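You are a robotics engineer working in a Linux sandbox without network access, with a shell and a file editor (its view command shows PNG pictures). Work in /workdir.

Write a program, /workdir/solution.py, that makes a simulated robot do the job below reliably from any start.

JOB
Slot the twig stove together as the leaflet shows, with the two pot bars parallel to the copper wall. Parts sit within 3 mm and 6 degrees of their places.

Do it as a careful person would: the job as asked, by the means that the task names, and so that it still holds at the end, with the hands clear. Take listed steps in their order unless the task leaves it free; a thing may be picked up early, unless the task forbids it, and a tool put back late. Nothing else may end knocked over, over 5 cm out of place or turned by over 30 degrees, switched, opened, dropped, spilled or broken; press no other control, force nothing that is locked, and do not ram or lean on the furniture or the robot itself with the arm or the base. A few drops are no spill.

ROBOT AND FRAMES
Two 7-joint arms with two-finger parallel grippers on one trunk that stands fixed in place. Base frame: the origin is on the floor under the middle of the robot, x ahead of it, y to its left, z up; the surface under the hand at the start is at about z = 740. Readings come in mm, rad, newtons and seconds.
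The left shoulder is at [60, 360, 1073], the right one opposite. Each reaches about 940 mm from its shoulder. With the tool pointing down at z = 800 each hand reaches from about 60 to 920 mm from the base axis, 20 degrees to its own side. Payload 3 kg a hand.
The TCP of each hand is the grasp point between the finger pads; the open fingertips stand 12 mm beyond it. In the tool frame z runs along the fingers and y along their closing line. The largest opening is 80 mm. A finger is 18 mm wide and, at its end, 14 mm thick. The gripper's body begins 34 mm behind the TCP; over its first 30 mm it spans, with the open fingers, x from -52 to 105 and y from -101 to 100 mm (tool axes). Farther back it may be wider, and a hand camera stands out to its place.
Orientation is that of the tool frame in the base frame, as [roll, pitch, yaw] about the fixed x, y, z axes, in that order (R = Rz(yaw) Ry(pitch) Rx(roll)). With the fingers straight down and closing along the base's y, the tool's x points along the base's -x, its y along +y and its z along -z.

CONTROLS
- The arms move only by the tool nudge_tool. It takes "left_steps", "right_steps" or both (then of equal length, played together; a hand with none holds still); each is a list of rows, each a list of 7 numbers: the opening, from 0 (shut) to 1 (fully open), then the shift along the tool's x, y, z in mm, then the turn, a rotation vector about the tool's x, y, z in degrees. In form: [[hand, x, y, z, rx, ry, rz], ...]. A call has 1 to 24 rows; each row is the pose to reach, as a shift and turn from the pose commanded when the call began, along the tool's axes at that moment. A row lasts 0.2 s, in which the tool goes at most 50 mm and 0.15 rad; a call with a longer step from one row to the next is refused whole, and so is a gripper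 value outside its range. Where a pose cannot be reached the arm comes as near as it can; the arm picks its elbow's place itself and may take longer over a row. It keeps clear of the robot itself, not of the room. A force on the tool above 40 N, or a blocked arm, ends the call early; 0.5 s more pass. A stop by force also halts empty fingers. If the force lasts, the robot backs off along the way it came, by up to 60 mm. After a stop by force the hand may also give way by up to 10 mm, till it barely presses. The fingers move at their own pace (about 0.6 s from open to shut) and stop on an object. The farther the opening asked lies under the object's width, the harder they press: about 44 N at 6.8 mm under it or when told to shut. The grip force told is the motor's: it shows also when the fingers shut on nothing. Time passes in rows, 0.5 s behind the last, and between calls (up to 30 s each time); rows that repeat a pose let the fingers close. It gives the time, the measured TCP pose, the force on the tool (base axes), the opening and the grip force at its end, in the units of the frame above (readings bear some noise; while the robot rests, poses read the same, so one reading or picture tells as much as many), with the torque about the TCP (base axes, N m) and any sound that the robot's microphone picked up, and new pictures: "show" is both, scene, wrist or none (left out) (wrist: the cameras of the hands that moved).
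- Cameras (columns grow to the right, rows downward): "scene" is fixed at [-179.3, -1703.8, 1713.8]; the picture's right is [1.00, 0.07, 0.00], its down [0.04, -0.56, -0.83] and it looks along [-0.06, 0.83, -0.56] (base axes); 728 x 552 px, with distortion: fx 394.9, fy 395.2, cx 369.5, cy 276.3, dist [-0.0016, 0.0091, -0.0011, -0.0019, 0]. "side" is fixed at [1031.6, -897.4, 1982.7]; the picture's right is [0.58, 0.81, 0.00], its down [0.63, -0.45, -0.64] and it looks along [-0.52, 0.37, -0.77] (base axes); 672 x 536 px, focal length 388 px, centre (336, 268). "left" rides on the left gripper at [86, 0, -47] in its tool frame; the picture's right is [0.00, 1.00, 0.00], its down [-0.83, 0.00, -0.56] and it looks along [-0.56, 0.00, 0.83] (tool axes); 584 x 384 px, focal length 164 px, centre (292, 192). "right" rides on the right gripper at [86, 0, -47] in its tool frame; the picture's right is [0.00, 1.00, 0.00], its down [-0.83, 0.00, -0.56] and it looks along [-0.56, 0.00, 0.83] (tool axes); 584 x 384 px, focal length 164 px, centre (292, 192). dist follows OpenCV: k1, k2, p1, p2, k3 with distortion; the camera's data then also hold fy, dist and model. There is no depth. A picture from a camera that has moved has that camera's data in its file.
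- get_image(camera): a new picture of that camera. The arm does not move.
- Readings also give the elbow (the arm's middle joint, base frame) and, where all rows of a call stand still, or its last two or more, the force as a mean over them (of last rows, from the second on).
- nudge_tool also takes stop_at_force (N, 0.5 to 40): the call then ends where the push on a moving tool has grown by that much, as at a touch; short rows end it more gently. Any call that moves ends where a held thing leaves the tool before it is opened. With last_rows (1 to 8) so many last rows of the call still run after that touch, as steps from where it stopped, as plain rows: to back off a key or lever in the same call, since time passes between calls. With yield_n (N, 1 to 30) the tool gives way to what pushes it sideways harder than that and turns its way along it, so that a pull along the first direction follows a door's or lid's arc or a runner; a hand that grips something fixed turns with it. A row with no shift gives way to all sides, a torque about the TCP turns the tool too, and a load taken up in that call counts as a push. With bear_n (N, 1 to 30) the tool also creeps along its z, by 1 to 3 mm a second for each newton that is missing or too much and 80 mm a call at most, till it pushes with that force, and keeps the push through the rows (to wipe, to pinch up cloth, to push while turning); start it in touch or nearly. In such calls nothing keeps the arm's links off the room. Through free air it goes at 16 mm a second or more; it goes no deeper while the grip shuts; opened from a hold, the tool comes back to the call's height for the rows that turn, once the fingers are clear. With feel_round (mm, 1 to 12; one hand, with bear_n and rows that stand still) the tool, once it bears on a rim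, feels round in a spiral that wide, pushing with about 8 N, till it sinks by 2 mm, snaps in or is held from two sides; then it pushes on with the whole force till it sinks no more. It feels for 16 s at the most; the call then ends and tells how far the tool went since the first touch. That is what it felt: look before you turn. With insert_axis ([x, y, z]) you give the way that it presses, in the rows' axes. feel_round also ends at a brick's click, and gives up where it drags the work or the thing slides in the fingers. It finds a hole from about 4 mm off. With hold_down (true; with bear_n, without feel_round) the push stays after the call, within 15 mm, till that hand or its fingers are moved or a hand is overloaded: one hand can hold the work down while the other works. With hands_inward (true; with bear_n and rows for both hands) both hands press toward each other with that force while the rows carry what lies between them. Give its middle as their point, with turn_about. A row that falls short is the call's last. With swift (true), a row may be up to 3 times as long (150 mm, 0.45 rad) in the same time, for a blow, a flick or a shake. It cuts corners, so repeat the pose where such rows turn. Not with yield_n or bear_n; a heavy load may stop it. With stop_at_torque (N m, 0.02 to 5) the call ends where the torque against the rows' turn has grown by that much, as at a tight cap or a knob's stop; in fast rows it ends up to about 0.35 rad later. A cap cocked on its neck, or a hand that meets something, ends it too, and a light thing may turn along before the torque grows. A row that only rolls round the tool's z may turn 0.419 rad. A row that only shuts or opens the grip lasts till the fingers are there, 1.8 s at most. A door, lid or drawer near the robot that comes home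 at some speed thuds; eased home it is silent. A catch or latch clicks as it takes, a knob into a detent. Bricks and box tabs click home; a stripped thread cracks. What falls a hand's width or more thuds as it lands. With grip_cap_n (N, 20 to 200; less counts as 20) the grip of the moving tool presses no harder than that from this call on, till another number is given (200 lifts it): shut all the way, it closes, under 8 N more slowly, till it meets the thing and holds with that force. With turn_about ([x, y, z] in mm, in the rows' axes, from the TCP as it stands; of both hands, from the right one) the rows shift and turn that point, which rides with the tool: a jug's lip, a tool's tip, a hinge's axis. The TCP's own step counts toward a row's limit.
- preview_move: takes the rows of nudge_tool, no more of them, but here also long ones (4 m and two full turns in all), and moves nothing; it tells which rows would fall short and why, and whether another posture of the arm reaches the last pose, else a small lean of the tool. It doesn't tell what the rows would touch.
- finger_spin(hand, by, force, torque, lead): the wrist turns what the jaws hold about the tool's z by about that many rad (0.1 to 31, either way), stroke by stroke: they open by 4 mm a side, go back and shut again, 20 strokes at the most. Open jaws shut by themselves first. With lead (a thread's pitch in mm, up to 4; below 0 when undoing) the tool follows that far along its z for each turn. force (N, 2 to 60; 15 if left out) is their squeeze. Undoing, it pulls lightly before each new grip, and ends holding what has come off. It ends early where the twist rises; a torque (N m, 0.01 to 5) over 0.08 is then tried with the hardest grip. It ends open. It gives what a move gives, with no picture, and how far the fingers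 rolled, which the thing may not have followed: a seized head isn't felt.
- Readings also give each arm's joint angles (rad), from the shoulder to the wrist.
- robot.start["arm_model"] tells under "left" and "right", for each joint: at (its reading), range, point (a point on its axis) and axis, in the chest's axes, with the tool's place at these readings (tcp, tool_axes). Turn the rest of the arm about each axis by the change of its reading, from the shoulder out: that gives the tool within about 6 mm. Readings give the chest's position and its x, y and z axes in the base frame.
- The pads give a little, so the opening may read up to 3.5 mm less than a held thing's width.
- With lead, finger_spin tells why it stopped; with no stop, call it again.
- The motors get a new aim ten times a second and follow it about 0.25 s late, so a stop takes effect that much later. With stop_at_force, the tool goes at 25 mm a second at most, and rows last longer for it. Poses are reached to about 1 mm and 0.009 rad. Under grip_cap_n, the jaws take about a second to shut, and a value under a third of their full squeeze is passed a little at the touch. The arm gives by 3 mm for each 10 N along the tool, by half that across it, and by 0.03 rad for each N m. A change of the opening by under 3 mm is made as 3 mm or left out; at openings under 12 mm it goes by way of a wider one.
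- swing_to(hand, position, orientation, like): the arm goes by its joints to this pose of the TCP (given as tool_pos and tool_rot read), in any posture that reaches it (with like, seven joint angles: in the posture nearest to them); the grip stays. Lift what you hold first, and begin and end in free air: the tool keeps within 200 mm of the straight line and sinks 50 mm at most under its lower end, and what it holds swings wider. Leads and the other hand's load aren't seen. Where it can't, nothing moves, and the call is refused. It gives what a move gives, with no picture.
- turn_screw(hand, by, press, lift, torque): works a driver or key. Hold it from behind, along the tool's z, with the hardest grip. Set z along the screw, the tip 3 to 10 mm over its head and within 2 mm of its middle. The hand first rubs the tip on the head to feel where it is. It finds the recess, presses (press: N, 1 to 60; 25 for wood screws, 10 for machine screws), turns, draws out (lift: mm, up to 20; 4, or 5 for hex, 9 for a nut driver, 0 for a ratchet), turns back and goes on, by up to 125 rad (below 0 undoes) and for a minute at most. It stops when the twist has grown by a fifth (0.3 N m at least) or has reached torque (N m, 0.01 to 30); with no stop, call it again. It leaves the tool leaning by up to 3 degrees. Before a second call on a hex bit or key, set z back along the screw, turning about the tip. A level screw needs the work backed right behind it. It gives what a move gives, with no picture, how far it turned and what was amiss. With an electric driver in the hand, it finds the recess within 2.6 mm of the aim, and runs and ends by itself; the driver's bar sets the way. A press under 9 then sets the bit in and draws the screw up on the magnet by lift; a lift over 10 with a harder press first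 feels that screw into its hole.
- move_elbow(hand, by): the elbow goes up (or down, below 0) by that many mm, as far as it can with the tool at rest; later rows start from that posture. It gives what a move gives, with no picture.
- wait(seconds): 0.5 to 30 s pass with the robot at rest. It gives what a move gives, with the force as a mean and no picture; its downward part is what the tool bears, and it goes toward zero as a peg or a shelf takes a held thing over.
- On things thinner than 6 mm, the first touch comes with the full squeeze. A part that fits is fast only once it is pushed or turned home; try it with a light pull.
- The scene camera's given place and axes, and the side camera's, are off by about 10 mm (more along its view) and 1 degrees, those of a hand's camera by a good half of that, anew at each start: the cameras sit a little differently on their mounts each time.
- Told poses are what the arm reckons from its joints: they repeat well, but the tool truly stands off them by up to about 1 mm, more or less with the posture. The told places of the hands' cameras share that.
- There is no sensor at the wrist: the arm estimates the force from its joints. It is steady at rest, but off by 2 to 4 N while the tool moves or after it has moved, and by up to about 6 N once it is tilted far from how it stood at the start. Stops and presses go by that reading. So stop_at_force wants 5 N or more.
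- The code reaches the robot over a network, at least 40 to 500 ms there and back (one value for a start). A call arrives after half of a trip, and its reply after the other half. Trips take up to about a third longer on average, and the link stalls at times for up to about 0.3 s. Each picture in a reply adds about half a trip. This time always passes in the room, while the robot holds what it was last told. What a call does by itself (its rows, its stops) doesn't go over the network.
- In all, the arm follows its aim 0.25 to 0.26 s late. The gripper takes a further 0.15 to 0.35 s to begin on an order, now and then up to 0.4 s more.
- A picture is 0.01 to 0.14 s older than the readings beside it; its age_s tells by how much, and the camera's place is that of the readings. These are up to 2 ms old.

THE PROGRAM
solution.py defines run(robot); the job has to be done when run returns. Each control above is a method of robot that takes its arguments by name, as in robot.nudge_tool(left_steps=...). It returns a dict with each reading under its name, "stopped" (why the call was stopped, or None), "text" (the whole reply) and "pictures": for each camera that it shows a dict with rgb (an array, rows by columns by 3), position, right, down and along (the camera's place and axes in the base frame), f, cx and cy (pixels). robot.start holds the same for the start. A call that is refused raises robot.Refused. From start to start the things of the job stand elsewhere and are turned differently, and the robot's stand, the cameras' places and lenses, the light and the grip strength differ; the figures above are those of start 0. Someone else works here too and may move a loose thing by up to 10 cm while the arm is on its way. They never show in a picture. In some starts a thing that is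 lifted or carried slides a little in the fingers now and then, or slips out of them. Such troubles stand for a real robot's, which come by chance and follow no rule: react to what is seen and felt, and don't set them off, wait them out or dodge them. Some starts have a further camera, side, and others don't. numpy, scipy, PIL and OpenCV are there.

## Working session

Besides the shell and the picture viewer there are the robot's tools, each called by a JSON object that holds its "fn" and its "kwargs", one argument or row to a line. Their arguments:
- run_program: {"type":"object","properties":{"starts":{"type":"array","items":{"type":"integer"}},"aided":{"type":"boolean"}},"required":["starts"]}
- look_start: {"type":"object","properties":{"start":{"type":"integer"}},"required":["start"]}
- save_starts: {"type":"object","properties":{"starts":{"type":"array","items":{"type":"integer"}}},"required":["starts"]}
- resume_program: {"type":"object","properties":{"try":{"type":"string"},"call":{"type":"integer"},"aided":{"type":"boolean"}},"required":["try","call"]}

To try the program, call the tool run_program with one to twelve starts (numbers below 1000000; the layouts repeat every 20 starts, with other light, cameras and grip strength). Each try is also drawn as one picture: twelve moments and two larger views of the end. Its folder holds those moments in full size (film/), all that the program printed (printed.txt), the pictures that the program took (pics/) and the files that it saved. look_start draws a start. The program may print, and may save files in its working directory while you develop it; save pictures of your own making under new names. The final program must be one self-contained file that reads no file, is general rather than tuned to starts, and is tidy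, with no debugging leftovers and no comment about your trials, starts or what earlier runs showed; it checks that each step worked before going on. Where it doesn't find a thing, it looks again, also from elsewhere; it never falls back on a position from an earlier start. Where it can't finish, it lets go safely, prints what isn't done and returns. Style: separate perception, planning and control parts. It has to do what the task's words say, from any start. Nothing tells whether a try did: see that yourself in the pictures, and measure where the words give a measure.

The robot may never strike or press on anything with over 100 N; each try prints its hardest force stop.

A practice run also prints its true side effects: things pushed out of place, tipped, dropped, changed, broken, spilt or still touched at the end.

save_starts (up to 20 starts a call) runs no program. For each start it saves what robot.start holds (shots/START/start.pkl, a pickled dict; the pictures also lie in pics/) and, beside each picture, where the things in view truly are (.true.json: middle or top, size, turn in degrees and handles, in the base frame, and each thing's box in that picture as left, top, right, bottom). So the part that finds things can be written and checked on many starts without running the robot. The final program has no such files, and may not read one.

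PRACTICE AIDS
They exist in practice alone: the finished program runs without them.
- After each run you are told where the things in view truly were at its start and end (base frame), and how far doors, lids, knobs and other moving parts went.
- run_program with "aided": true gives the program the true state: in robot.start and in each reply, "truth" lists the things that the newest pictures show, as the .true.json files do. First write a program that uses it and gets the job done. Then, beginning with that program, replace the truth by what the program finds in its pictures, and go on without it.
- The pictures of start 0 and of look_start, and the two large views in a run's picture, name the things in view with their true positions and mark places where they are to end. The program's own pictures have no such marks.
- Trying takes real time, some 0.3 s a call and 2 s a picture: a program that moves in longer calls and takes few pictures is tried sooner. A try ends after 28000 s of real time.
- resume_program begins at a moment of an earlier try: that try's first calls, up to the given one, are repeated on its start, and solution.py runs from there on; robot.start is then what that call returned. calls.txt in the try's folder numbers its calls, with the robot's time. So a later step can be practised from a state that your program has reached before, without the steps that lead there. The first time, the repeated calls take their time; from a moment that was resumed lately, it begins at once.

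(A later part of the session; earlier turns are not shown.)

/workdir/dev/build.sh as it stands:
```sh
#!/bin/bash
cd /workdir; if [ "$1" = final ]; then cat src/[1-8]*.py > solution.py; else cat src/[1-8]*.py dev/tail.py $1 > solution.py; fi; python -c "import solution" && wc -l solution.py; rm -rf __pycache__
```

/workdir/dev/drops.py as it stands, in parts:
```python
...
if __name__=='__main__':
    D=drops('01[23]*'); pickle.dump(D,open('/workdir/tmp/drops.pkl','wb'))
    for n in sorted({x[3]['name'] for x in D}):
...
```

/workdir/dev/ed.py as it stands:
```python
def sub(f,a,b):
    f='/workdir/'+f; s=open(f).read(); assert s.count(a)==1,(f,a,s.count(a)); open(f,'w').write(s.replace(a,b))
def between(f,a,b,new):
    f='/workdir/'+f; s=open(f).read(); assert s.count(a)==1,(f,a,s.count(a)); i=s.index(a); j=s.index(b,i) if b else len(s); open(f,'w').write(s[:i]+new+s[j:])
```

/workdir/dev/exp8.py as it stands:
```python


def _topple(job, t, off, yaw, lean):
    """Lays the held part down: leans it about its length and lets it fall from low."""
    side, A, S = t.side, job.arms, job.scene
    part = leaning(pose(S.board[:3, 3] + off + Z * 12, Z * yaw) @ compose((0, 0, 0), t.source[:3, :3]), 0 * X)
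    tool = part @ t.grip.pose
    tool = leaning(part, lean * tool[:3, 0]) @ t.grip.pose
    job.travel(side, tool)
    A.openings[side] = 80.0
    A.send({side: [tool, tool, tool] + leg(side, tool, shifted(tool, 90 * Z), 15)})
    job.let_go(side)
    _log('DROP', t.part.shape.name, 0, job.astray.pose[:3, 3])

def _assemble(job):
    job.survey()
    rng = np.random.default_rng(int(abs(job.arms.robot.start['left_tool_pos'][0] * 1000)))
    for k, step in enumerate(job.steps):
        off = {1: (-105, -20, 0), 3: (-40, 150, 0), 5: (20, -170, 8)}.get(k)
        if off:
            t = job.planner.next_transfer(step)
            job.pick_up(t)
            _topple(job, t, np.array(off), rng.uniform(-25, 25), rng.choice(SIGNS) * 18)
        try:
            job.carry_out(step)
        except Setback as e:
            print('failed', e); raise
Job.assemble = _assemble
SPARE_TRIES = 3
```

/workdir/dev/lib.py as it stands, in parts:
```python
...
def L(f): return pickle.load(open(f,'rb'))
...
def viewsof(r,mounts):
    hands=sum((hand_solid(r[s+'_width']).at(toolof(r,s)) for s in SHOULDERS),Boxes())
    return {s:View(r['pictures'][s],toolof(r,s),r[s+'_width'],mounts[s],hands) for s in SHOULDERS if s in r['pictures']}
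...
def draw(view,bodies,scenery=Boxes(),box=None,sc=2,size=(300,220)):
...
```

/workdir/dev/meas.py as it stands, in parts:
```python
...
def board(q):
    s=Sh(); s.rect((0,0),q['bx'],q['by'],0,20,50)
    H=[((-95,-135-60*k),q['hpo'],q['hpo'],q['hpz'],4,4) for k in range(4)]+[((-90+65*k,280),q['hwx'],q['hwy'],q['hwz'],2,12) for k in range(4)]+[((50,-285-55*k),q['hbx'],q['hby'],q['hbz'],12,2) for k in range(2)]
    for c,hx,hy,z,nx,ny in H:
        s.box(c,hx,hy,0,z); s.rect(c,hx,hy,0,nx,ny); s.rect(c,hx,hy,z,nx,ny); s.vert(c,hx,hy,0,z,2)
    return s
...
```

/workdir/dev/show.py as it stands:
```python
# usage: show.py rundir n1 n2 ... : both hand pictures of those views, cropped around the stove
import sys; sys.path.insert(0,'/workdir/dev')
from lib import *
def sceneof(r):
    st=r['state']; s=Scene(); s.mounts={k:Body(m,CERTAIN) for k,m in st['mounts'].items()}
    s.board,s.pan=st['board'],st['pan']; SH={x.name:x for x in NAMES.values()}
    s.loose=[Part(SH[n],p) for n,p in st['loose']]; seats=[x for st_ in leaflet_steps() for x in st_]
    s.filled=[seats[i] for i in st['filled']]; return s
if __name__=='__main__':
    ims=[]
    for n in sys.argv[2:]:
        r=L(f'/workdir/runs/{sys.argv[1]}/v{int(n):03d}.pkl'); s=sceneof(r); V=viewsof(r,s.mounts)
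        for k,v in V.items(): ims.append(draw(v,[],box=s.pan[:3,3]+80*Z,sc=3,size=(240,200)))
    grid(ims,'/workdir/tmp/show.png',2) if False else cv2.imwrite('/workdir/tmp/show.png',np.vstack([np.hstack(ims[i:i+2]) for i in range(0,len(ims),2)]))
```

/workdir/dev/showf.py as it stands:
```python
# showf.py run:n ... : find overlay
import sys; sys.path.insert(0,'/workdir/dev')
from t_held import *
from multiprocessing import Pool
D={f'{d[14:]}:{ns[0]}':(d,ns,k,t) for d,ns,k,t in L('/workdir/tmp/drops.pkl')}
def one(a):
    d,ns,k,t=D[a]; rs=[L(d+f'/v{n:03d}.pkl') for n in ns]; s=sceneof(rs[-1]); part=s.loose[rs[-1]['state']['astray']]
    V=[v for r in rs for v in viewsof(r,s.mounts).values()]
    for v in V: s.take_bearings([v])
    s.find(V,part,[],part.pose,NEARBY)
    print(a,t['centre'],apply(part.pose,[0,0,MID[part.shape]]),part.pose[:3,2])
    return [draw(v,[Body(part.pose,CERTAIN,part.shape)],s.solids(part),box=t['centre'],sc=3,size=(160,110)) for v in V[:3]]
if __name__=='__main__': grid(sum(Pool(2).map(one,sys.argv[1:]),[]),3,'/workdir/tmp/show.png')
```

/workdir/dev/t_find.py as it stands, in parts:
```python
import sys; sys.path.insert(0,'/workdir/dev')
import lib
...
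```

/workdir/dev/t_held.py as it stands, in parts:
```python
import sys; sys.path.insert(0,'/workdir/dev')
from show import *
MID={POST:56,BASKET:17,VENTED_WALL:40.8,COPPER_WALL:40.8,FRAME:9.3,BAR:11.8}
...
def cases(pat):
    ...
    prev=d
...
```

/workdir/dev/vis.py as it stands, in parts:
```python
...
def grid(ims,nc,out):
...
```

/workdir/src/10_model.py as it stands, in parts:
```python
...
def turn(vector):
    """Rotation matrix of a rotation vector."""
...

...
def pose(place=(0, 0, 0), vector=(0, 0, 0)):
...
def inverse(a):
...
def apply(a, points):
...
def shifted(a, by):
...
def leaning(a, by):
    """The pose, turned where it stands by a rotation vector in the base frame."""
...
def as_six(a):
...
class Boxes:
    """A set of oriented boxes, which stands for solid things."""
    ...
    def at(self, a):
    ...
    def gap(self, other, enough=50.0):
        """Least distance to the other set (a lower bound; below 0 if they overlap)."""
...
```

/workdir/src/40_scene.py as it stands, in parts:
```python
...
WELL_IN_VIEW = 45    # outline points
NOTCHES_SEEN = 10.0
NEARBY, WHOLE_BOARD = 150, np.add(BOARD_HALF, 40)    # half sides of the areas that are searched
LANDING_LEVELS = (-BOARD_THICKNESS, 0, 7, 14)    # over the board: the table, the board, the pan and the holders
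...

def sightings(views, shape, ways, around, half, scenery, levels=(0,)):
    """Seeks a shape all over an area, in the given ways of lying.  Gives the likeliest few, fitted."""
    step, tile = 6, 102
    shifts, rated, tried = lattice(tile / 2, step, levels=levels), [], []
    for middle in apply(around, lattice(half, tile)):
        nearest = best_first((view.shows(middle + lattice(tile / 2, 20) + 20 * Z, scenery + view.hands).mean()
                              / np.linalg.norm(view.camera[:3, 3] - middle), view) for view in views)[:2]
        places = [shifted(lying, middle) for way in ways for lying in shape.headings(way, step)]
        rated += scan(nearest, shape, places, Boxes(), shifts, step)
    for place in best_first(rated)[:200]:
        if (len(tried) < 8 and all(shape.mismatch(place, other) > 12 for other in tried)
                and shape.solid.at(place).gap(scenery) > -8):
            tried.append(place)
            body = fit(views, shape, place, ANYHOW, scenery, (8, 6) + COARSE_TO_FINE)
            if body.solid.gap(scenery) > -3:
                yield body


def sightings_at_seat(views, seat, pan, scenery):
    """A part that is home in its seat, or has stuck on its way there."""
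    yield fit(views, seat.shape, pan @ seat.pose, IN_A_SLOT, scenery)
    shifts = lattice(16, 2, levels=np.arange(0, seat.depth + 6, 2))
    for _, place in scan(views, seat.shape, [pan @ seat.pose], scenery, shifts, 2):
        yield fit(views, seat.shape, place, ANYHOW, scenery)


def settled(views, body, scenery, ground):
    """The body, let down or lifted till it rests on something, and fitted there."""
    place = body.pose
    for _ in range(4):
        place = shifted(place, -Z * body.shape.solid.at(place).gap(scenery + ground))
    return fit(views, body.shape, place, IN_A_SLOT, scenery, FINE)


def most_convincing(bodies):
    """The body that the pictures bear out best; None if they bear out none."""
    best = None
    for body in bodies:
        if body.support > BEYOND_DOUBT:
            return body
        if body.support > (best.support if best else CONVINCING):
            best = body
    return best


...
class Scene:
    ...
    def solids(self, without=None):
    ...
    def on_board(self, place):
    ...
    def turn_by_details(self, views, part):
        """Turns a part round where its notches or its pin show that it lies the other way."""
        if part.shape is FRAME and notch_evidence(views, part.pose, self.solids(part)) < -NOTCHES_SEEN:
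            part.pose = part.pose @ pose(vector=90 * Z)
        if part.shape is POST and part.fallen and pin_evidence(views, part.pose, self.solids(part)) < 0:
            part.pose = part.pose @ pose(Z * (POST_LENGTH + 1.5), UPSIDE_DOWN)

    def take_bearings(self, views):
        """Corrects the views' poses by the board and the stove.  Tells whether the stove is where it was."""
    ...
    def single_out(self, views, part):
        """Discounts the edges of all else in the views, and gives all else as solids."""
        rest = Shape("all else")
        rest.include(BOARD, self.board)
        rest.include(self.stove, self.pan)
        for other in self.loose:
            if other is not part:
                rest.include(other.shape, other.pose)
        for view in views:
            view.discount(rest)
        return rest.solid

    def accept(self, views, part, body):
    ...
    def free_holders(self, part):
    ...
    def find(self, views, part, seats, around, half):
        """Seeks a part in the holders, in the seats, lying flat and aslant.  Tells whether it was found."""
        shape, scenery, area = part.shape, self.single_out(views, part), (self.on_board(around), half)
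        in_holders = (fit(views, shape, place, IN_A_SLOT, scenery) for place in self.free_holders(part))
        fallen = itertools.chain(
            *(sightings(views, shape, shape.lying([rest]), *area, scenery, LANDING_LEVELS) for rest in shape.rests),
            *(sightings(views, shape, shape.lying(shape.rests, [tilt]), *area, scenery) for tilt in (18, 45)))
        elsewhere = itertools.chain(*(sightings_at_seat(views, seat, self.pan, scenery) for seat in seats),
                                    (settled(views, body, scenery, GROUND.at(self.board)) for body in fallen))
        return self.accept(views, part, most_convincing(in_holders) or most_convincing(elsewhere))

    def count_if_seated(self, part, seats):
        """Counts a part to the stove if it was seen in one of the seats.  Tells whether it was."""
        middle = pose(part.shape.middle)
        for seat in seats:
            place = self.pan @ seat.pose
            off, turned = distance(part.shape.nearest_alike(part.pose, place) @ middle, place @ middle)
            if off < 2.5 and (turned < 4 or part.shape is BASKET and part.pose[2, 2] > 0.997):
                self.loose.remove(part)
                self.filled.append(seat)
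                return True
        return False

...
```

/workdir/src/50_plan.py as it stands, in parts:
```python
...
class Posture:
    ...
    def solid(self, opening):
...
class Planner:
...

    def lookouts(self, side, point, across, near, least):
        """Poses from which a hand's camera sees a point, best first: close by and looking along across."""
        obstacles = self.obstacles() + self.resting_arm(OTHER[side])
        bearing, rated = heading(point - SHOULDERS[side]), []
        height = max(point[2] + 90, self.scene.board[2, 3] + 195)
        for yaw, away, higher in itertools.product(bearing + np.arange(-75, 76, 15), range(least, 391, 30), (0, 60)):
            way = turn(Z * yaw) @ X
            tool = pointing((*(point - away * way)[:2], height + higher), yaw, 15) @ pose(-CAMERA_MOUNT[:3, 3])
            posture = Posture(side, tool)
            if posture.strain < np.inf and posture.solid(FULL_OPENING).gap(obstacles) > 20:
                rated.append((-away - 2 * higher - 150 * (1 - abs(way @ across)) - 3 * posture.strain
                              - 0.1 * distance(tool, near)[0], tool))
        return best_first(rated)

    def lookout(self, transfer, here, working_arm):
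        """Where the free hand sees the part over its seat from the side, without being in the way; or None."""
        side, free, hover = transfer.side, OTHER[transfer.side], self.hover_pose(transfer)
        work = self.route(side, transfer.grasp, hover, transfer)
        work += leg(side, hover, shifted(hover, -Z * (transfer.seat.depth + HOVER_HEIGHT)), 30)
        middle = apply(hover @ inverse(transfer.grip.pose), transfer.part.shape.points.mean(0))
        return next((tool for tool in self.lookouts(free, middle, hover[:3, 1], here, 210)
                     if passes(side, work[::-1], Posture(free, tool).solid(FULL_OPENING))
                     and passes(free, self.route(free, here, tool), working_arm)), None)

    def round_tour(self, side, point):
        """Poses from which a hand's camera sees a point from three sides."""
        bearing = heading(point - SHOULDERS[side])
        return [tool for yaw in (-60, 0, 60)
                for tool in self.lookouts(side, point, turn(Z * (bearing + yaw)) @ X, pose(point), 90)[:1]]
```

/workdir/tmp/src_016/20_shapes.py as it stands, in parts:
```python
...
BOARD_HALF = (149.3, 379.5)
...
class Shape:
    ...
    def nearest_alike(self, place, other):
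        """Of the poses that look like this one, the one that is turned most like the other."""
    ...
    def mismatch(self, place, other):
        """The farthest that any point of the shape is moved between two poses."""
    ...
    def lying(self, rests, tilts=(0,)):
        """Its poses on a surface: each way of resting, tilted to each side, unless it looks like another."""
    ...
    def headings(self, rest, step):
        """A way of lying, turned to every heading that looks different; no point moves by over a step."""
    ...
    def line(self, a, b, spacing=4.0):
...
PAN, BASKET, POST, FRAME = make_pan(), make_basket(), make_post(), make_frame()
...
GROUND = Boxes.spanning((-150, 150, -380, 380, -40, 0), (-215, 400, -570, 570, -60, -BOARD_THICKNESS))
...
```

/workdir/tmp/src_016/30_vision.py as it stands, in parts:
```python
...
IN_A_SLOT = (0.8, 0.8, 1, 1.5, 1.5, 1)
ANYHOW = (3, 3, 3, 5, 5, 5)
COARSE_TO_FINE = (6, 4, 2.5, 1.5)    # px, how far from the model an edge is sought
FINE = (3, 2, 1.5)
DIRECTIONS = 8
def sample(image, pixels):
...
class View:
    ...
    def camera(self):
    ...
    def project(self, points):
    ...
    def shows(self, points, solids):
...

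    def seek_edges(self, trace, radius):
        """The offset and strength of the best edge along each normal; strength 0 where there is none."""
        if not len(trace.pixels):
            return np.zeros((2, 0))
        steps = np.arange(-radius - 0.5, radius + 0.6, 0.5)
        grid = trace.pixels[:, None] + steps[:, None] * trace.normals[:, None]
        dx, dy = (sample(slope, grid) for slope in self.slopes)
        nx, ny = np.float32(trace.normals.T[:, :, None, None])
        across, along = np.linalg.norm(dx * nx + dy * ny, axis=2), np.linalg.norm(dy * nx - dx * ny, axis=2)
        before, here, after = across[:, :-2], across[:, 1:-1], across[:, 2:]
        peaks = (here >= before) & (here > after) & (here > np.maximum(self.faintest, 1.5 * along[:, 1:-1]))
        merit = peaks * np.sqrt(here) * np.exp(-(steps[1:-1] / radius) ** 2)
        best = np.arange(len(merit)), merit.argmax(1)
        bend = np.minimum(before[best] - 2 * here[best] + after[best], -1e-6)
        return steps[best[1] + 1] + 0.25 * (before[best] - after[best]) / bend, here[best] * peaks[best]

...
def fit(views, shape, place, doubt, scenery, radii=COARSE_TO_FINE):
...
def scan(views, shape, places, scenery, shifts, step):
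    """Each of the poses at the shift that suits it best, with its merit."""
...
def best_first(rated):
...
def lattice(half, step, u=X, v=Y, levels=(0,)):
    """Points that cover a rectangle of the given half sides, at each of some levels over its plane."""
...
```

View /workdir/tmp/show.png

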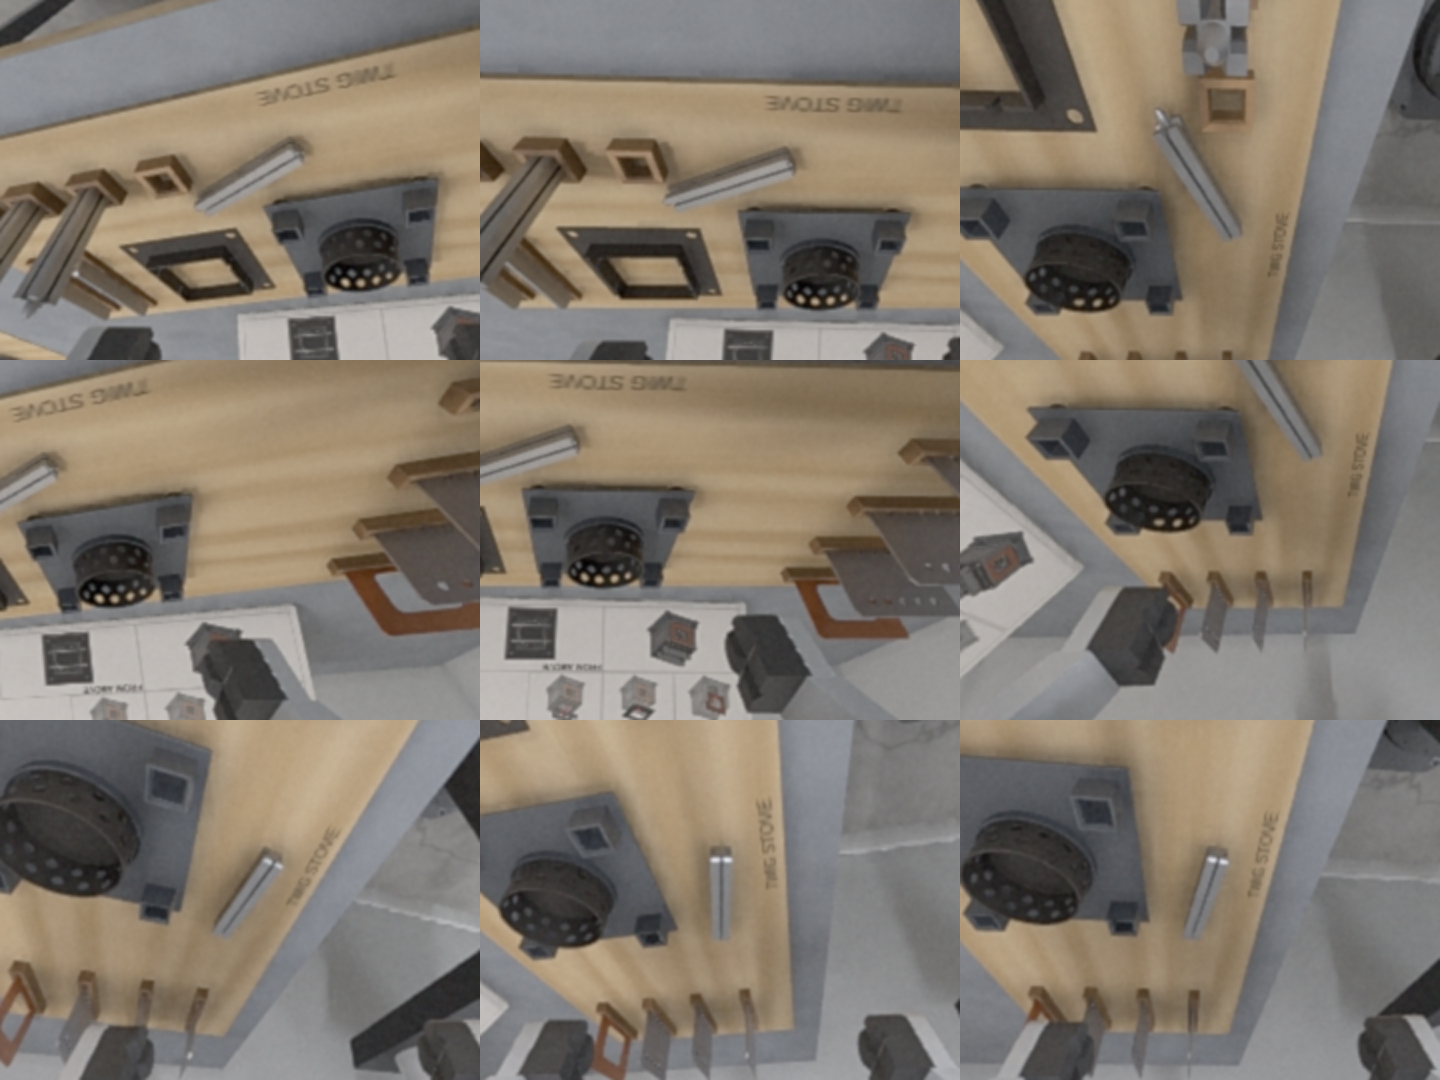

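```bash
cd /workdir && cat > /tmp/e.py <<'EOF'
import sys; sys.path.insert(0,'/workdir/dev')
from ed import *
f='src/30_vision.py'
sub(f,'''    def seek_edges(self''','''    def wipe_grain(self, spots):
        """Takes the edges out of the picture that have the hue of these spots on both sides."""
        spots = spots[self.shows(spots, self.hands)]
        if len(spots) > 20:
            hues = self.image / (self.image.sum(2, keepdims=True) + 10)
            hue = np.median(sample(hues, self.project(spots)[0][None])[0], axis=0)
            other = cv2.dilate(np.uint8(np.linalg.norm(hues - hue, axis=2) > 0.045), np.ones((5, 5)))
            self.slopes, self.edge_maps = [slope * other[..., None] for slope in self.slopes], {}

    def seek_edges(self''')
f='src/40_scene.py'
sub(f,'''        in_holders = (fit(''','''        for view in views:
            view.wipe_grain(apply(self.board, lattice(BOARD_HALF, 20)))
        in_holders = (fit(''')
f='src/50_plan.py'
sub(f,'''    def lookouts(self, side, point, across, near, least):
        """Poses from which a hand's camera sees a point, best first: close by and looking along across."""''','''    def lookouts(self, side, point, line, near, least):
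        """Poses from which a hand's camera sees a point, best first: close by, and looking along a line.

        The length of the line is how much farther away it is worth going for that.
        """''')
sub(f,'- 150 * (1 - abs(way @ across)) - 3','+ abs(way @ line) - 3')
sub(f,'middle, hover[:3, 1], here, 210)','middle, 150 * hover[:3, 1], here, 210)')
sub(f,'turn(Z * (bearing + yaw)) @ X, pose(point), 90)','turn(Z * (bearing + yaw)) @ X * 700, pose(point), 90)')
EOF
python /tmp/e.py; sed -i "s/drops('01\[23\]\*')/drops('01[237]*')/" dev/drops.py; python dev/drops.py >/dev/null;  time OMP_NUM_THREADS=1 python dev/t_find.py
```

```text
012_start21:33 copper wall tilt 90/86 True err 2.6 good [ 0.77 254.65] bad [ 0.45 147.52 219.93] t 7
012_start38:35 top frame tilt 13/13 True err 1.4 good [ 0.89 268.36] bad [ 0.43 95.23 312.17] t 11
013_start12:11 corner post tilt 90/89 True err 2.7 good [ 0.64 135.37] bad [ 0.6 122.98 6.47] t 19
013_start12:23 corner post tilt 0/2 False err 143.5 good [0 0] bad [ 0.37 321.54 161.86] t 19
013_start12:27 vented wall tilt 90/90 True err 1.3 good [ 0.87 183.57] bad [ 0.51 273.08 149.18] t 4
013_start12:35 vented wall tilt 86/94 True err 0.5 good [ 0.84 147.04] bad [ 0.46 123.74 191.44] t 4
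013_start12:39 copper wall tilt 89/90 True err 76.2 good [0 0] bad [ 0.79 269.58 76.24] t 6
013_start12:43 top frame tilt 16/16 True err 0.5 good [ 0.85 258.56] bad [ 0.2 236.91 159.41] t 4
013_start14:12 corner post tilt 75/92 True err 186.8 good [0 0] bad [ 0.54 190.94 186.77] t 19
013_start14:16 corner post tilt 90/91 True err 1.6 good [ 0.68 116.32] bad [ 0.72 119.28 9.91] t 19
013_start14:24 vented wall tilt 3/22 True err 179.7 good [ 0.49 118.53] bad [ 0.6 210.31 179.68] t 16
013_start14:28 vented wall tilt 46/54 True err 167.8 good [0 0] bad [ 0.66 85.95 167.81] t 14
013_start14:32 vented wall tilt 0/1 False err 103.3 good [ 0.49 136.71] bad [ 0.45 199.11 137.74] t 15
013_start14:36 copper wall tilt 110/86 True err 135.0 good [0 0] bad [ 0.75 163.3 135.01] t 23
013_start14:40 top frame tilt 9/9 True err 0.9 good [ 0.89 362.93] bad [ 0.28 191.1 224.94] t 3
013_start14:44 pot bar tilt 97/2 True err 31.3 good [0 0] bad [ 0.56 91.93 31.26] t 0
013_start6:11 corner post tilt 0/0 False err 142.0 good [ 0.44 118.42] bad [ 0.4 144.23 6.01] t 15
013_start6:15 corner post tilt 90/90 True err 0.7 good [ 0.73 114.62] bad [ 0.69 137.82 5.26] t 20
013_start6:27 vented wall tilt 0/43 True err 214.3 good [ 0.47 105.71] bad [ 0.67 131.73 214.3 ] t 11
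013_start6:31 vented wall tilt 0/2 False err 122.2 good [ 0.45 127.5 ] bad [ 0.35 145.39 168.93] t 16
013_start6:35 vented wall tilt 85/85 True err 0.4 good [ 0.9 187.83] bad [ 0.53 273.83 140.31] t 3
013_start6:43 top frame tilt 20/0 False err 126.9 good [0 0] bad [ 0.38 171.56 108.36] t 14
013_start6:47 pot bar tilt 0/3 True err 18.8 good [0 0] bad [ 0.6 145.93 18.83] t 0
013_start6:51 pot bar tilt 90/3 True err 85.3 good [0 0] bad [ 0.54 107.76 85.33] t 0
013_start9:19 corner post tilt 0/90 True err 154.8 good [0 0] bad [ 0.51 260.48 155.98] t 20
013_start9:23 corner post tilt 0/90 True err 175.6 good [0 0] bad [ 0.51 224.1 170.78] t 18
013_start9:39 top frame tilt 21/21 True err 0.2 good [ 0.88 324.75] bad [ 0.37 359.82 24.6 ] t 9
013_start9:43 pot bar tilt 0/4 True err 3.4 good [ 0.67 132.83] bad [0 0 0] t 0
013_start9:47 pot bar tilt 0/2 True err 3.3 good [ 0.72 130.53] bad [ 0.7 147.43 55.25] t 0
017_start13:10 corner post tilt 90/91 True err 0.5 good [ 0.81 158.04] bad [ 0.35 214.04 56.41] t 6
017_start7:10 corner post tilt 90/18 False err 153.7 good [ 0.49 226.41] bad [ 0.44 189.36 13.27] t 20
real	3m9.680s
user	5m51.127s
sys	0m2.447s
```

```bash
cd /workdir && cat > /tmp/t.py <<'EOF'
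import sys; sys.path.insert(0,'/workdir/dev')
from show import *
ims=[]
for run,n in (('017_start7',11),('013_start9',23),('013_start6',11),('013_start14',24)):
    r=L(f'/workdir/runs/{run}/v{n:03d}.pkl'); s=sceneof(r); v=list(viewsof(r,s.mounts).values())[0]
    m=np.linalg.norm(np.hypot(*v.slopes),axis=2); rel=m/(np.linalg.norm(v.image,axis=2)+10)
    im=v.image[...,::-1]*.5
    im[m>v.faintest]=(255,0,0); im[(m>v.faintest)&(rel>.015)]=(0,0,255); im[(m>v.faintest)&(rel>.025)]=(0,255,255);im[(m>v.faintest)&(rel>.04)]=(255,255,255)
    ims.append(im.astype('u1')); print(v.faintest)
grid(ims,2,'/workdir/tmp/show.png')
EOF
python /tmp/t.py
```

```text
3.0741534
3.0986404
4.801998
3.1226993
```

View /workdir/tmp/show.png

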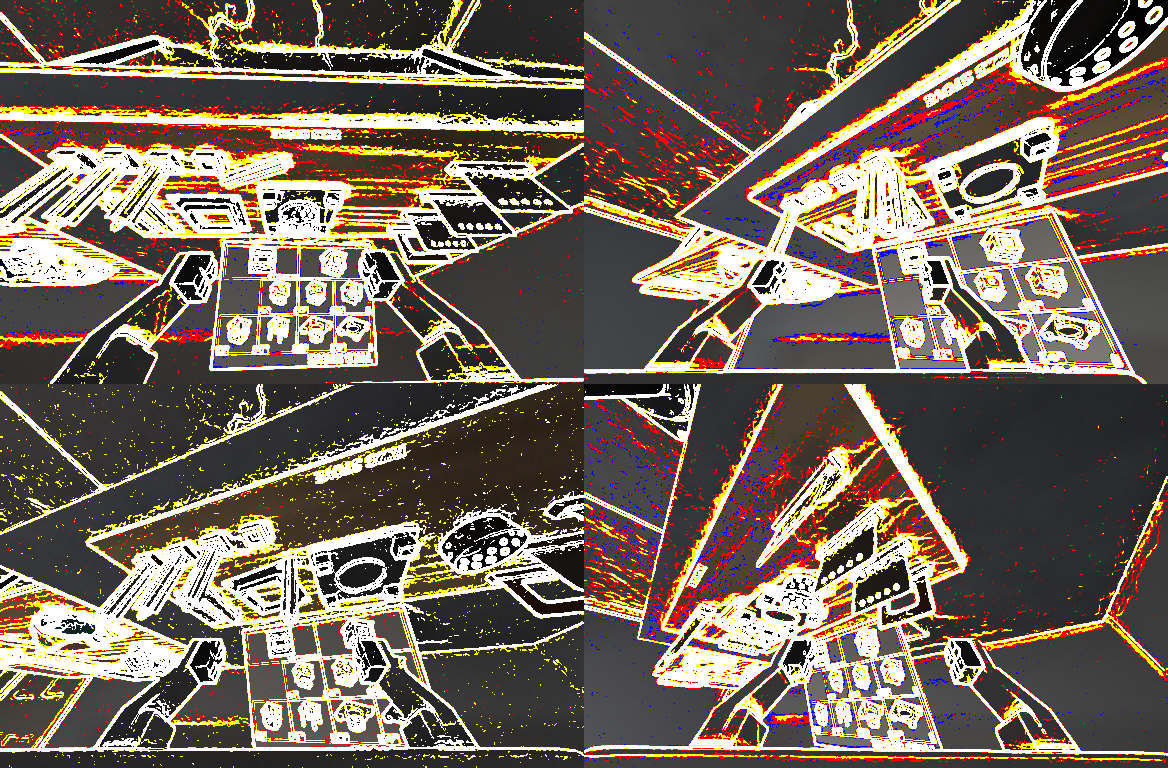

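```bash
cd /workdir && cat > /tmp/e.py <<'EOF'
import sys; sys.path.insert(0,'/workdir/dev')
from ed import *
f='src/30_vision.py'
between(f,'''    def wipe_grain(self''','''    def seek_edges(self''','''    def wipe_grain(self):
        """Takes out the edges that are as faint as the wood's grain."""
        contrast = np.linalg.norm(np.hypot(*self.slopes), axis=2) / (np.linalg.norm(self.image, axis=2) + 10)
        clear = cv2.dilate(np.uint8(contrast > 0.04), None)
        self.slopes, self.edge_maps = [slope * clear[..., None] for slope in self.slopes], {}

''')
sub('src/40_scene.py','view.wipe_grain(apply(self.board, lattice(BOARD_HALF, 20)))','view.wipe_grain()')
EOF
python /tmp/e.py; time OMP_NUM_THREADS=1 python dev/t_find.py;  OMP_NUM_THREADS=1 python dev/showf.py 017_start7:10 013_start14:12 013_start6:43 013_start12:39
```

```text
012_start21:33 copper wall tilt 90/86 True err 2.6 good [ 0.77 254.64] bad [ 0.41 148.06 219.32] t 7
012_start38:35 top frame tilt 13/13 True err 1.3 good [ 0.89 268.41] bad [ 0.42 95.77 312.12] t 10
013_start12:11 corner post tilt 90/90 True err 1.0 good [ 0.82 106.86] bad [ 0.73 108.6 9.78] t 7
013_start12:23 corner post tilt 0/0 True err 0.8 good [ 0.65 119.98] bad [ 0.55 103.9 4.4 ] t 13
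013_start12:27 vented wall tilt 90/90 True err 1.3 good [ 0.87 184.2 ] bad [ 0.5 275.12 149.09] t 5
013_start12:35 vented wall tilt 86/95 True err 0.5 good [ 0.84 147.04] bad [ 0.64 62.62 83.31] t 5
013_start12:39 copper wall tilt 89/90 True err 76.2 good [0 0] bad [ 0.79 269.58 76.24] t 5
013_start12:43 top frame tilt 16/16 True err 0.5 good [ 0.85 257.84] bad [ 0.21 236.89 159.43] t 4
013_start14:12 corner post tilt 75/92 True err 186.8 good [0 0] bad [ 0.51 191.01 186.77] t 19
013_start14:16 corner post tilt 90/91 True err 1.6 good [ 0.68 116.32] bad [ 0.73 119.3 9.9 ] t 19
013_start14:28 vented wall tilt 46/2 False err 160.5 good [0 0] bad [ 0.48 199.43 106.09] t 12
013_start14:36 copper wall tilt 110/86 True err 135.0 good [0 0] bad [ 0.74 163.78 135.03] t 15
013_start14:40 top frame tilt 9/9 True err 0.8 good [ 0.92 363.71] bad [ 0.3 191.56 225.13] t 3
013_start14:44 pot bar tilt 97/2 True err 30.5 good [0 0] bad [ 0.54 59.05 30.54] t 0
013_start6:11 corner post tilt 0/2 True err 4.3 good [ 0.49 118.47] bad [ 0.52 145.52 4.29] t 13
013_start6:15 corner post tilt 90/91 True err 0.9 good [ 0.82 116.22] bad [ 0.61 140.77 4.95] t 5
013_start6:35 vented wall tilt 85/85 True err 0.4 good [ 0.89 187.83] bad [ 0.47 272.78 140.32] t 5
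013_start6:43 top frame tilt 20/0 False err 126.9 good [0 0] bad [ 0.5 276.21 117.42] t 15
013_start6:47 pot bar tilt 0/1 True err 18.4 good [0 0] bad [ 0.7 134.46 18.4 ] t 0
013_start6:51 pot bar tilt 90/5 True err 86.0 good [0 0] bad [ 0.66 98.65 85.95] t 0
013_start9:19 corner post tilt 0/4 True err 2.8 good [ 0.69 150.83] bad [ 0.55 139.05 9.69] t 14
013_start9:39 top frame tilt 21/21 True err 0.2 good [ 0.89 323.19] bad [ 0.16 298.68 144.7 ] t 11
013_start9:43 pot bar tilt 0/3 True err 3.3 good [ 0.68 135.81] bad [0 0 0] t 0
013_start9:47 pot bar tilt 0/2 True err 3.3 good [ 0.79 133.53] bad [0 0 0] t 0
017_start13:10 corner post tilt 90/90 True err 9.5 good [ 0.83 152.24] bad [ 0.33 215.8 59.88] t 6
017_start7:10 corner post tilt 90/90 True err 4.9 good [ 0.57 189.38] bad [ 0.61 218.81 11.18] t 21
017_start7:10 [602.0, -99.0, 757.0] [597.44 -99.11 758.88] [ 0.39 -0.92  0.01]
013_start12:39 [795.0, 361.0, 765.0] [749.91 299.52 764.91] [ 0.96 -0.28 -0.  ]
013_start14:12 [617.0, -22.0, 771.0] [431.88 -36.68 751.01] [-0.02  1.   -0.03]
013_start6:43 [662.0, -68.0, 779.0] [659.38 -43.58 903.46] [-0.   -0.01  1.  ]
real	2m16.047s
user	4m6.989s
sys	0m1.844s
```

View /workdir/tmp/show.png

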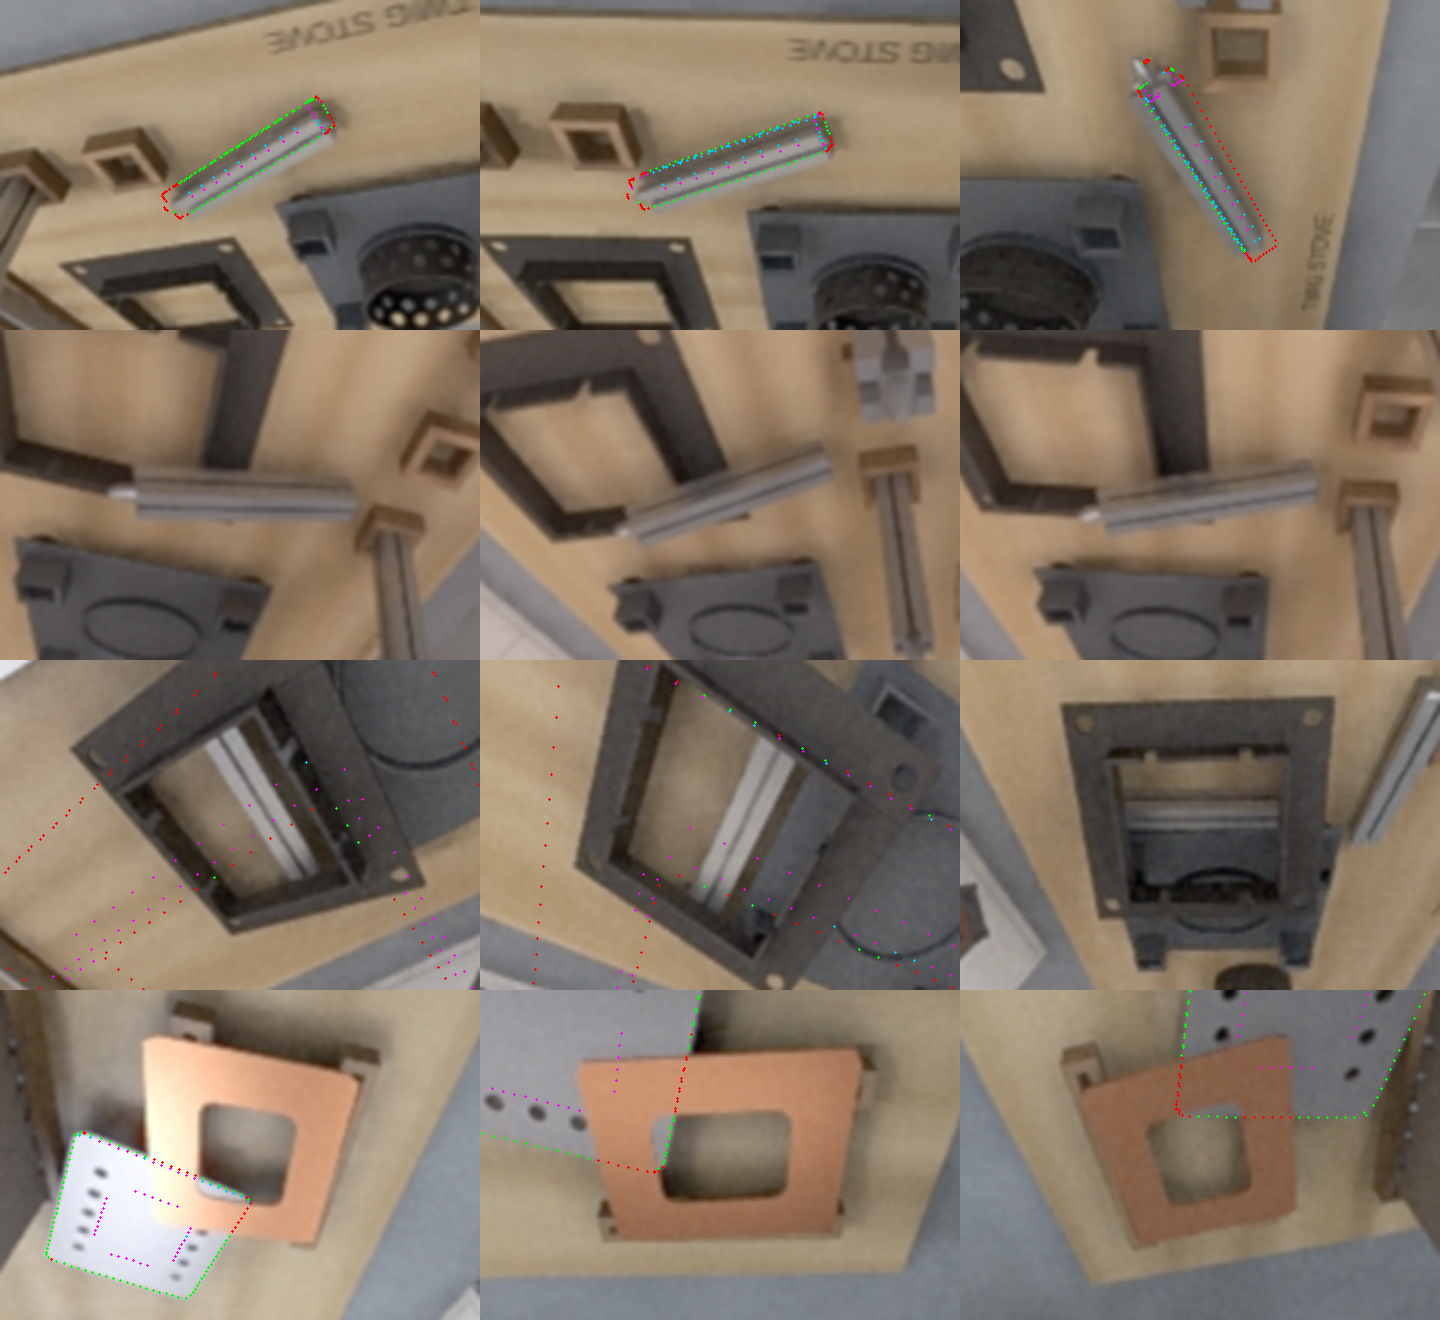

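```bash
cd /workdir && cat > /tmp/e.py <<'EOF'
import sys; sys.path.insert(0,'/workdir/dev')
from ed import *
f='src/40_scene.py'
between(f,'def settled(views','def most_convincing','''def settled(views, body, scenery, ground):
    """The body, let down or lifted till it rests on something, and sought closely there."""
    shape, place = body.shape, body.pose
    for _ in range(4):
        place = shifted(place, -Z * shape.solid.at(place).gap(scenery + ground))
    for _, place in scan(views, shape, [place], scenery, lattice(12, 1.5), 1.5):
        yield fit(views, shape, place, (1, 1, 1, 5, 5, 5), scenery, FINE)


''')
sub(f,'''*area, scenery) for tilt in (18, 45)))''','''*area, scenery, (0, 10)) for tilt in (18, 45)))''')
sub(f,'''(settled(views, body, scenery, GROUND.at(self.board)) for body in fallen))''','''(body for rough in fallen
                                     for body in settled(views, rough, scenery, GROUND.at(self.board))))''')
EOF
python /tmp/e.py; time OMP_NUM_THREADS=1 python dev/t_find.py
```

```text
012_start21:33 copper wall tilt 90/85 True err 2.5 good [ 0.77 254.76] bad [ 0.57 190.79 244.56] t 7
012_start38:35 top frame tilt 13/13 True err 1.3 good [ 0.89 268.41] bad [ 0.42 95.77 312.12] t 13
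013_start12:11 corner post tilt 90/90 True err 1.0 good [ 0.82 106.86] bad [ 0.73 108.6 9.77] t 6
013_start12:23 corner post tilt 0/0 True err 0.7 good [ 0.65 111.54] bad [ 0.55 102.27 4.43] t 22
013_start12:27 vented wall tilt 90/90 True err 1.2 good [ 0.86 183.56] bad [ 0.51 268.24 154.52] t 5
013_start12:35 vented wall tilt 86/95 True err 0.5 good [ 0.84 147.04] bad [ 0.58 137.72 225.65] t 5
013_start12:39 copper wall tilt 89/90 True err 76.2 good [0 0] bad [ 0.79 269.58 76.24] t 6
013_start12:43 top frame tilt 16/16 True err 0.5 good [ 0.85 257.84] bad [ 0.21 236.89 159.43] t 4
013_start14:12 corner post tilt 75/50 True err 34.9 good [0 0] bad [ 0.65 198.86 34.91] t 17
013_start14:16 corner post tilt 90/91 True err 0.9 good [ 0.68 115.83] bad [ 0.72 116.78 9.23] t 17
013_start14:28 vented wall tilt 46/42 True err 161.2 good [0 0] bad [ 0.57 171.72 161.22] t 14
013_start14:36 copper wall tilt 110/86 True err 135.0 good [0 0] bad [ 0.75 163.76 135.02] t 22
013_start14:40 top frame tilt 9/9 True err 0.8 good [ 0.92 363.71] bad [ 0.3 191.56 225.13] t 3
013_start14:44 pot bar tilt 97/2 True err 30.5 good [0 0] bad [ 0.54 59.05 30.54] t 0
013_start6:11 corner post tilt 0/2 True err 1.9 good [ 0.61 138.3 ] bad [ 0.46 137.8 10.46] t 22
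013_start6:15 corner post tilt 90/91 True err 0.9 good [ 0.83 114.41] bad [ 0.7 147.3 9.12] t 6
013_start6:35 vented wall tilt 85/85 True err 0.4 good [ 0.89 188.77] bad [ 0.47 271.3 137.24] t 5
013_start6:43 top frame tilt 20/0 False err 126.9 good [0 0] bad [ 0.43 202.33 101.67] t 18
013_start6:47 pot bar tilt 0/1 True err 18.4 good [0 0] bad [ 0.7 134.46 18.4 ] t 0
013_start6:51 pot bar tilt 90/5 True err 86.0 good [0 0] bad [ 0.66 98.65 85.95] t 0
013_start9:39 top frame tilt 21/21 True err 0.2 good [ 0.89 323.19] bad [ 0.16 298.68 144.7 ] t 9
013_start9:43 pot bar tilt 0/3 True err 3.3 good [ 0.68 135.81] bad [0 0 0] t 0
013_start9:47 pot bar tilt 0/2 True err 3.3 good [ 0.79 133.53] bad [0 0 0] t 0
017_start13:10 corner post tilt 90/90 True err 9.6 good [ 0.84 158.28] bad [ 0.4 214.44 55.65] t 6
017_start7:10 corner post tilt 90/89 True err 4.8 good [0 0] bad [ 0.62 218.26 10.71] t 21
real	2m26.385s
user	4m30.240s
sys	0m2.316s
```

```bash
cd /workdir && cat > /tmp/t.py <<'EOF'
import sys; sys.path.insert(0,'/workdir/dev')
from showf import *
d,ns,k,t=D['017_start7:10']; rs=[L(d+f'/v{n:03d}.pkl') for n in ns]; s=sceneof(rs[-1]); part=s.loose[rs[-1]['state']['astray']]
V=[v for r in rs for v in viewsof(r,s.mounts).values()]
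for v in V: s.take_bearings([v])
sc=s.single_out(V,part)
for v in V: v.wipe_grain()
p=pose(t['centre'],Z*23)@pose(vector=90*X)@pose(-56*Z)
b=fit(V,POST,p,ANYHOW,sc,FINE); print(b.support,b.in_view,as_six(inverse(p)@b.pose))
print([ (m,as_six(inverse(p)@q)) for m,q in scan(V,POST,[p],sc,lattice(12,1.5),1.5)])
s.find(V,part,[],part.pose,NEARBY); print(as_six(inverse(p)@POST.nearest_alike(part.pose,p)))
grid([draw(v,[b],sc,box=t['centre'],sc=5,size=(90,70)) for v in V],3,'/workdir/tmp/show.png')
EOF
python /tmp/t.py
```

```text
0.8664293265322119 165.89689974433665 [ 0.61 -1.05 -0.89 -0.45 -0.03  1.91]
[(np.float32(0.44602567), array([0., 0., 0., 0., 0., 0.]))]
[-4.16  1.22 -1.15 -0.75  0.07 29.39]
```

```bash
cd /workdir && cat > /tmp/e.py <<'EOF'
import sys; sys.path.insert(0,'/workdir/dev')
from ed import *
f='src/40_scene.py'
between(f,'def sightings(views','def sightings_at_seat','''def glimpses(views, shape, ways, around, half, scenery, levels=(0,)):
    """Seeks a shape all over an area, in the given ways of lying.  Gives the likeliest few poses, roughly."""
    step, tile = 6, 102
    shifts, rated, chosen = lattice(tile / 2, step, levels=levels), [], []
    for middle in apply(around, lattice(half, tile)):
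        nearest = best_first((view.shows(middle + lattice(tile / 2, 20) + 20 * Z, scenery + view.hands).mean()
                              / np.linalg.norm(view.camera[:3, 3] - middle), view) for view in views)[:2]
        places = [shifted(lying, middle) for way in ways for lying in shape.headings(way, step)]
        rated += scan(nearest, shape, places, Boxes(), shifts, step)
    for place in best_first(rated)[:200]:
        if (len(chosen) < 8 and all(shape.mismatch(place, other) > 12 for other in chosen)
                and shape.solid.at(place).gap(scenery) > -8):
            chosen.append(place)
    return chosen


def sightings(views, shape, ways, around, half, scenery):
    """Fits of a shape that stands on the board."""
    for place in glimpses(views, shape, ways, around, half, scenery):
        body = fit(views, shape, place, ANYHOW, scenery, FROM_AFAR)
        if body.solid.gap(scenery) > -3:
            yield body


def sightings_fallen(views, shape, around, half, scenery, ground):
    """Fits of a part that has come to rest anyhow: in one of its ways of lying, or aslant on something."""
    for ways in [shape.lying([rest]) for rest in shape.rests] + [shape.lying(shape.rests, [t]) for t in (18, 45)]:
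        for rough in glimpses(views, shape, ways, around, half, scenery, LANDING_LEVELS):
            for place in (rough, fit(views, shape, rough, ANYHOW, scenery, FROM_AFAR).pose):
                for _ in range(4):
                    place = shifted(place, -Z * shape.solid.at(place).gap(scenery + ground))
                turned = [leaning(place, Z * yaw) for yaw in range(-4, 5, 2)]
                for close in best_first(scan(views, shape, turned, scenery, lattice(14, 1.5), 1.5))[:1]:
                    body = fit(views, shape, close, ANYHOW, scenery, FINE)
                    if abs(body.solid.gap(scenery + ground)) < 3:
                        yield body


''')
between(f,'def settled(views','def most_convincing','')
between(f,'        shape, scenery, area =','    def count_if_seated','''        shape, scenery = part.shape, self.single_out(views, part)
        for view in views:
            view.wipe_grain()
        in_holders = (fit(views, shape, place, IN_A_SLOT, scenery) for place in self.free_holders(part))
        elsewhere = itertools.chain(
            *(sightings_at_seat(views, seat, self.pan, scenery) for seat in seats),
            sightings_fallen(views, shape, self.on_board(around), half, scenery, GROUND.at(self.board)))
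        return self.accept(views, part, most_convincing(in_holders) or most_convincing(elsewhere))

''')
sub('src/30_vision.py','FINE = (3, 2, 1.5)','FROM_AFAR, FINE = (8, 6) + COARSE_TO_FINE, (3, 2, 1.5)')
EOF
python /tmp/e.py; time OMP_NUM_THREADS=1 python dev/t_find.py
```

```text
012_start21:33 copper wall tilt 90/85 True err 2.5 good [ 0.77 253.13] bad [ 0.56 161.48 231.6 ] t 8
012_start38:35 top frame tilt 13/13 True err 1.3 good [ 0.87 265.03] bad [ 0.42 95.77 312.12] t 18
013_start12:11 corner post tilt 90/90 True err 1.0 good [ 0.82 106.86] bad [ 0.73 108.59 9.78] t 8
013_start12:23 corner post tilt 0/0 True err 0.7 good [ 0.64 113.93] bad [ 0.55 81.32 52.05] t 38
013_start12:27 vented wall tilt 90/90 True err 1.2 good [ 0.86 184.81] bad [ 0.51 265.92 155.6 ] t 6
013_start12:35 vented wall tilt 86/95 True err 0.5 good [ 0.84 147.04] bad [ 0.46 94.51 84.42] t 6
013_start12:39 copper wall tilt 89/90 True err 76.2 good [0 0] bad [ 0.79 269.58 76.23] t 8
013_start12:43 top frame tilt 16/16 True err 0.5 good [ 0.85 257.84] bad [ 0.4 281.71 7.16] t 5
013_start14:12 corner post tilt 75/75 True err 0.7 good [ 0.78 133.96] bad [ 0.74 189.3 10.23] t 26
013_start14:16 corner post tilt 90/53 True err 113.4 good [ 0.71 112.5 ] bad [ 0.74 179.94 113.42] t 37
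013_start14:28 vented wall tilt 46/46 True err 157.0 good [0 0] bad [ 0.65 164.41 157.04] t 29
013_start14:36 copper wall tilt 110/99 True err 174.0 good [0 0] bad [ 0.83 185.94 174.04] t 44
013_start14:40 top frame tilt 9/9 True err 0.8 good [ 0.92 363.7 ] bad [ 0.62 372.66 4.18] t 4
013_start14:44 pot bar tilt 97/2 True err 30.5 good [0 0] bad [ 0.54 59.05 30.54] t 0
013_start6:15 corner post tilt 90/91 True err 0.9 good [0 0] bad [ 0.75 116.71 8.84] t 7
013_start6:35 vented wall tilt 85/85 True err 0.4 good [ 0.89 188.76] bad [ 0.47 271.33 137.5 ] t 4
013_start6:43 top frame tilt 20/47 True err 116.4 good [0 0] bad [ 0.53 245.76 116.4 ] t 30
013_start6:47 pot bar tilt 0/1 True err 18.4 good [0 0] bad [ 0.7 134.46 18.4 ] t 0
013_start6:51 pot bar tilt 90/5 True err 86.0 good [0 0] bad [ 0.66 98.65 85.95] t 0
013_start9:39 top frame tilt 21/21 True err 0.2 good [ 0.88 322.59] bad [ 0.37 330.81 7.44] t 13
013_start9:43 pot bar tilt 0/3 True err 3.3 good [ 0.68 135.81] bad [0 0 0] t 0
013_start9:47 pot bar tilt 0/2 True err 3.3 good [ 0.79 133.53] bad [0 0 0] t 0
017_start13:10 corner post tilt 90/89 True err 9.9 good [ 0.84 152.53] bad [ 0.39 179.32 56.27] t 5
017_start7:10 corner post tilt 90/90 True err 1.0 good [0 0] bad [ 0.79 168.69 9.05] t 7
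real	3m7.013s
user	5m59.697s
sys	0m2.173s
```

```bash
cd /workdir && cat > /tmp/e.py <<'EOF'
import sys; sys.path.insert(0,'/workdir/dev')
from ed import *
f='src/40_scene.py'
sub(f,'self.solids(part)) < 0:','self.solids(part)) < -PIN_SEEN:')
sub(f,'NOTCHES_SEEN = 10.0','NOTCHES_SEEN, PIN_SEEN = 10.0, 0.7')
EOF
python /tmp/e.py; dev/build.sh dev/exp8.py; cat > dev/tr.sh <<'EOF'
#!/bin/bash
# short trace of a try
grep -E "${2:-FIND|PLAN|SETBACK|DROP|EXC}|views" /workdir/runs/$1/log.txt | tr -s ' ' | cut -c1-${3:-130} | awk '/views/{v=$3;next}{print v,$0}'
EOF
chmod +x dev/tr.sh
```

```text
1874 solution.py
```

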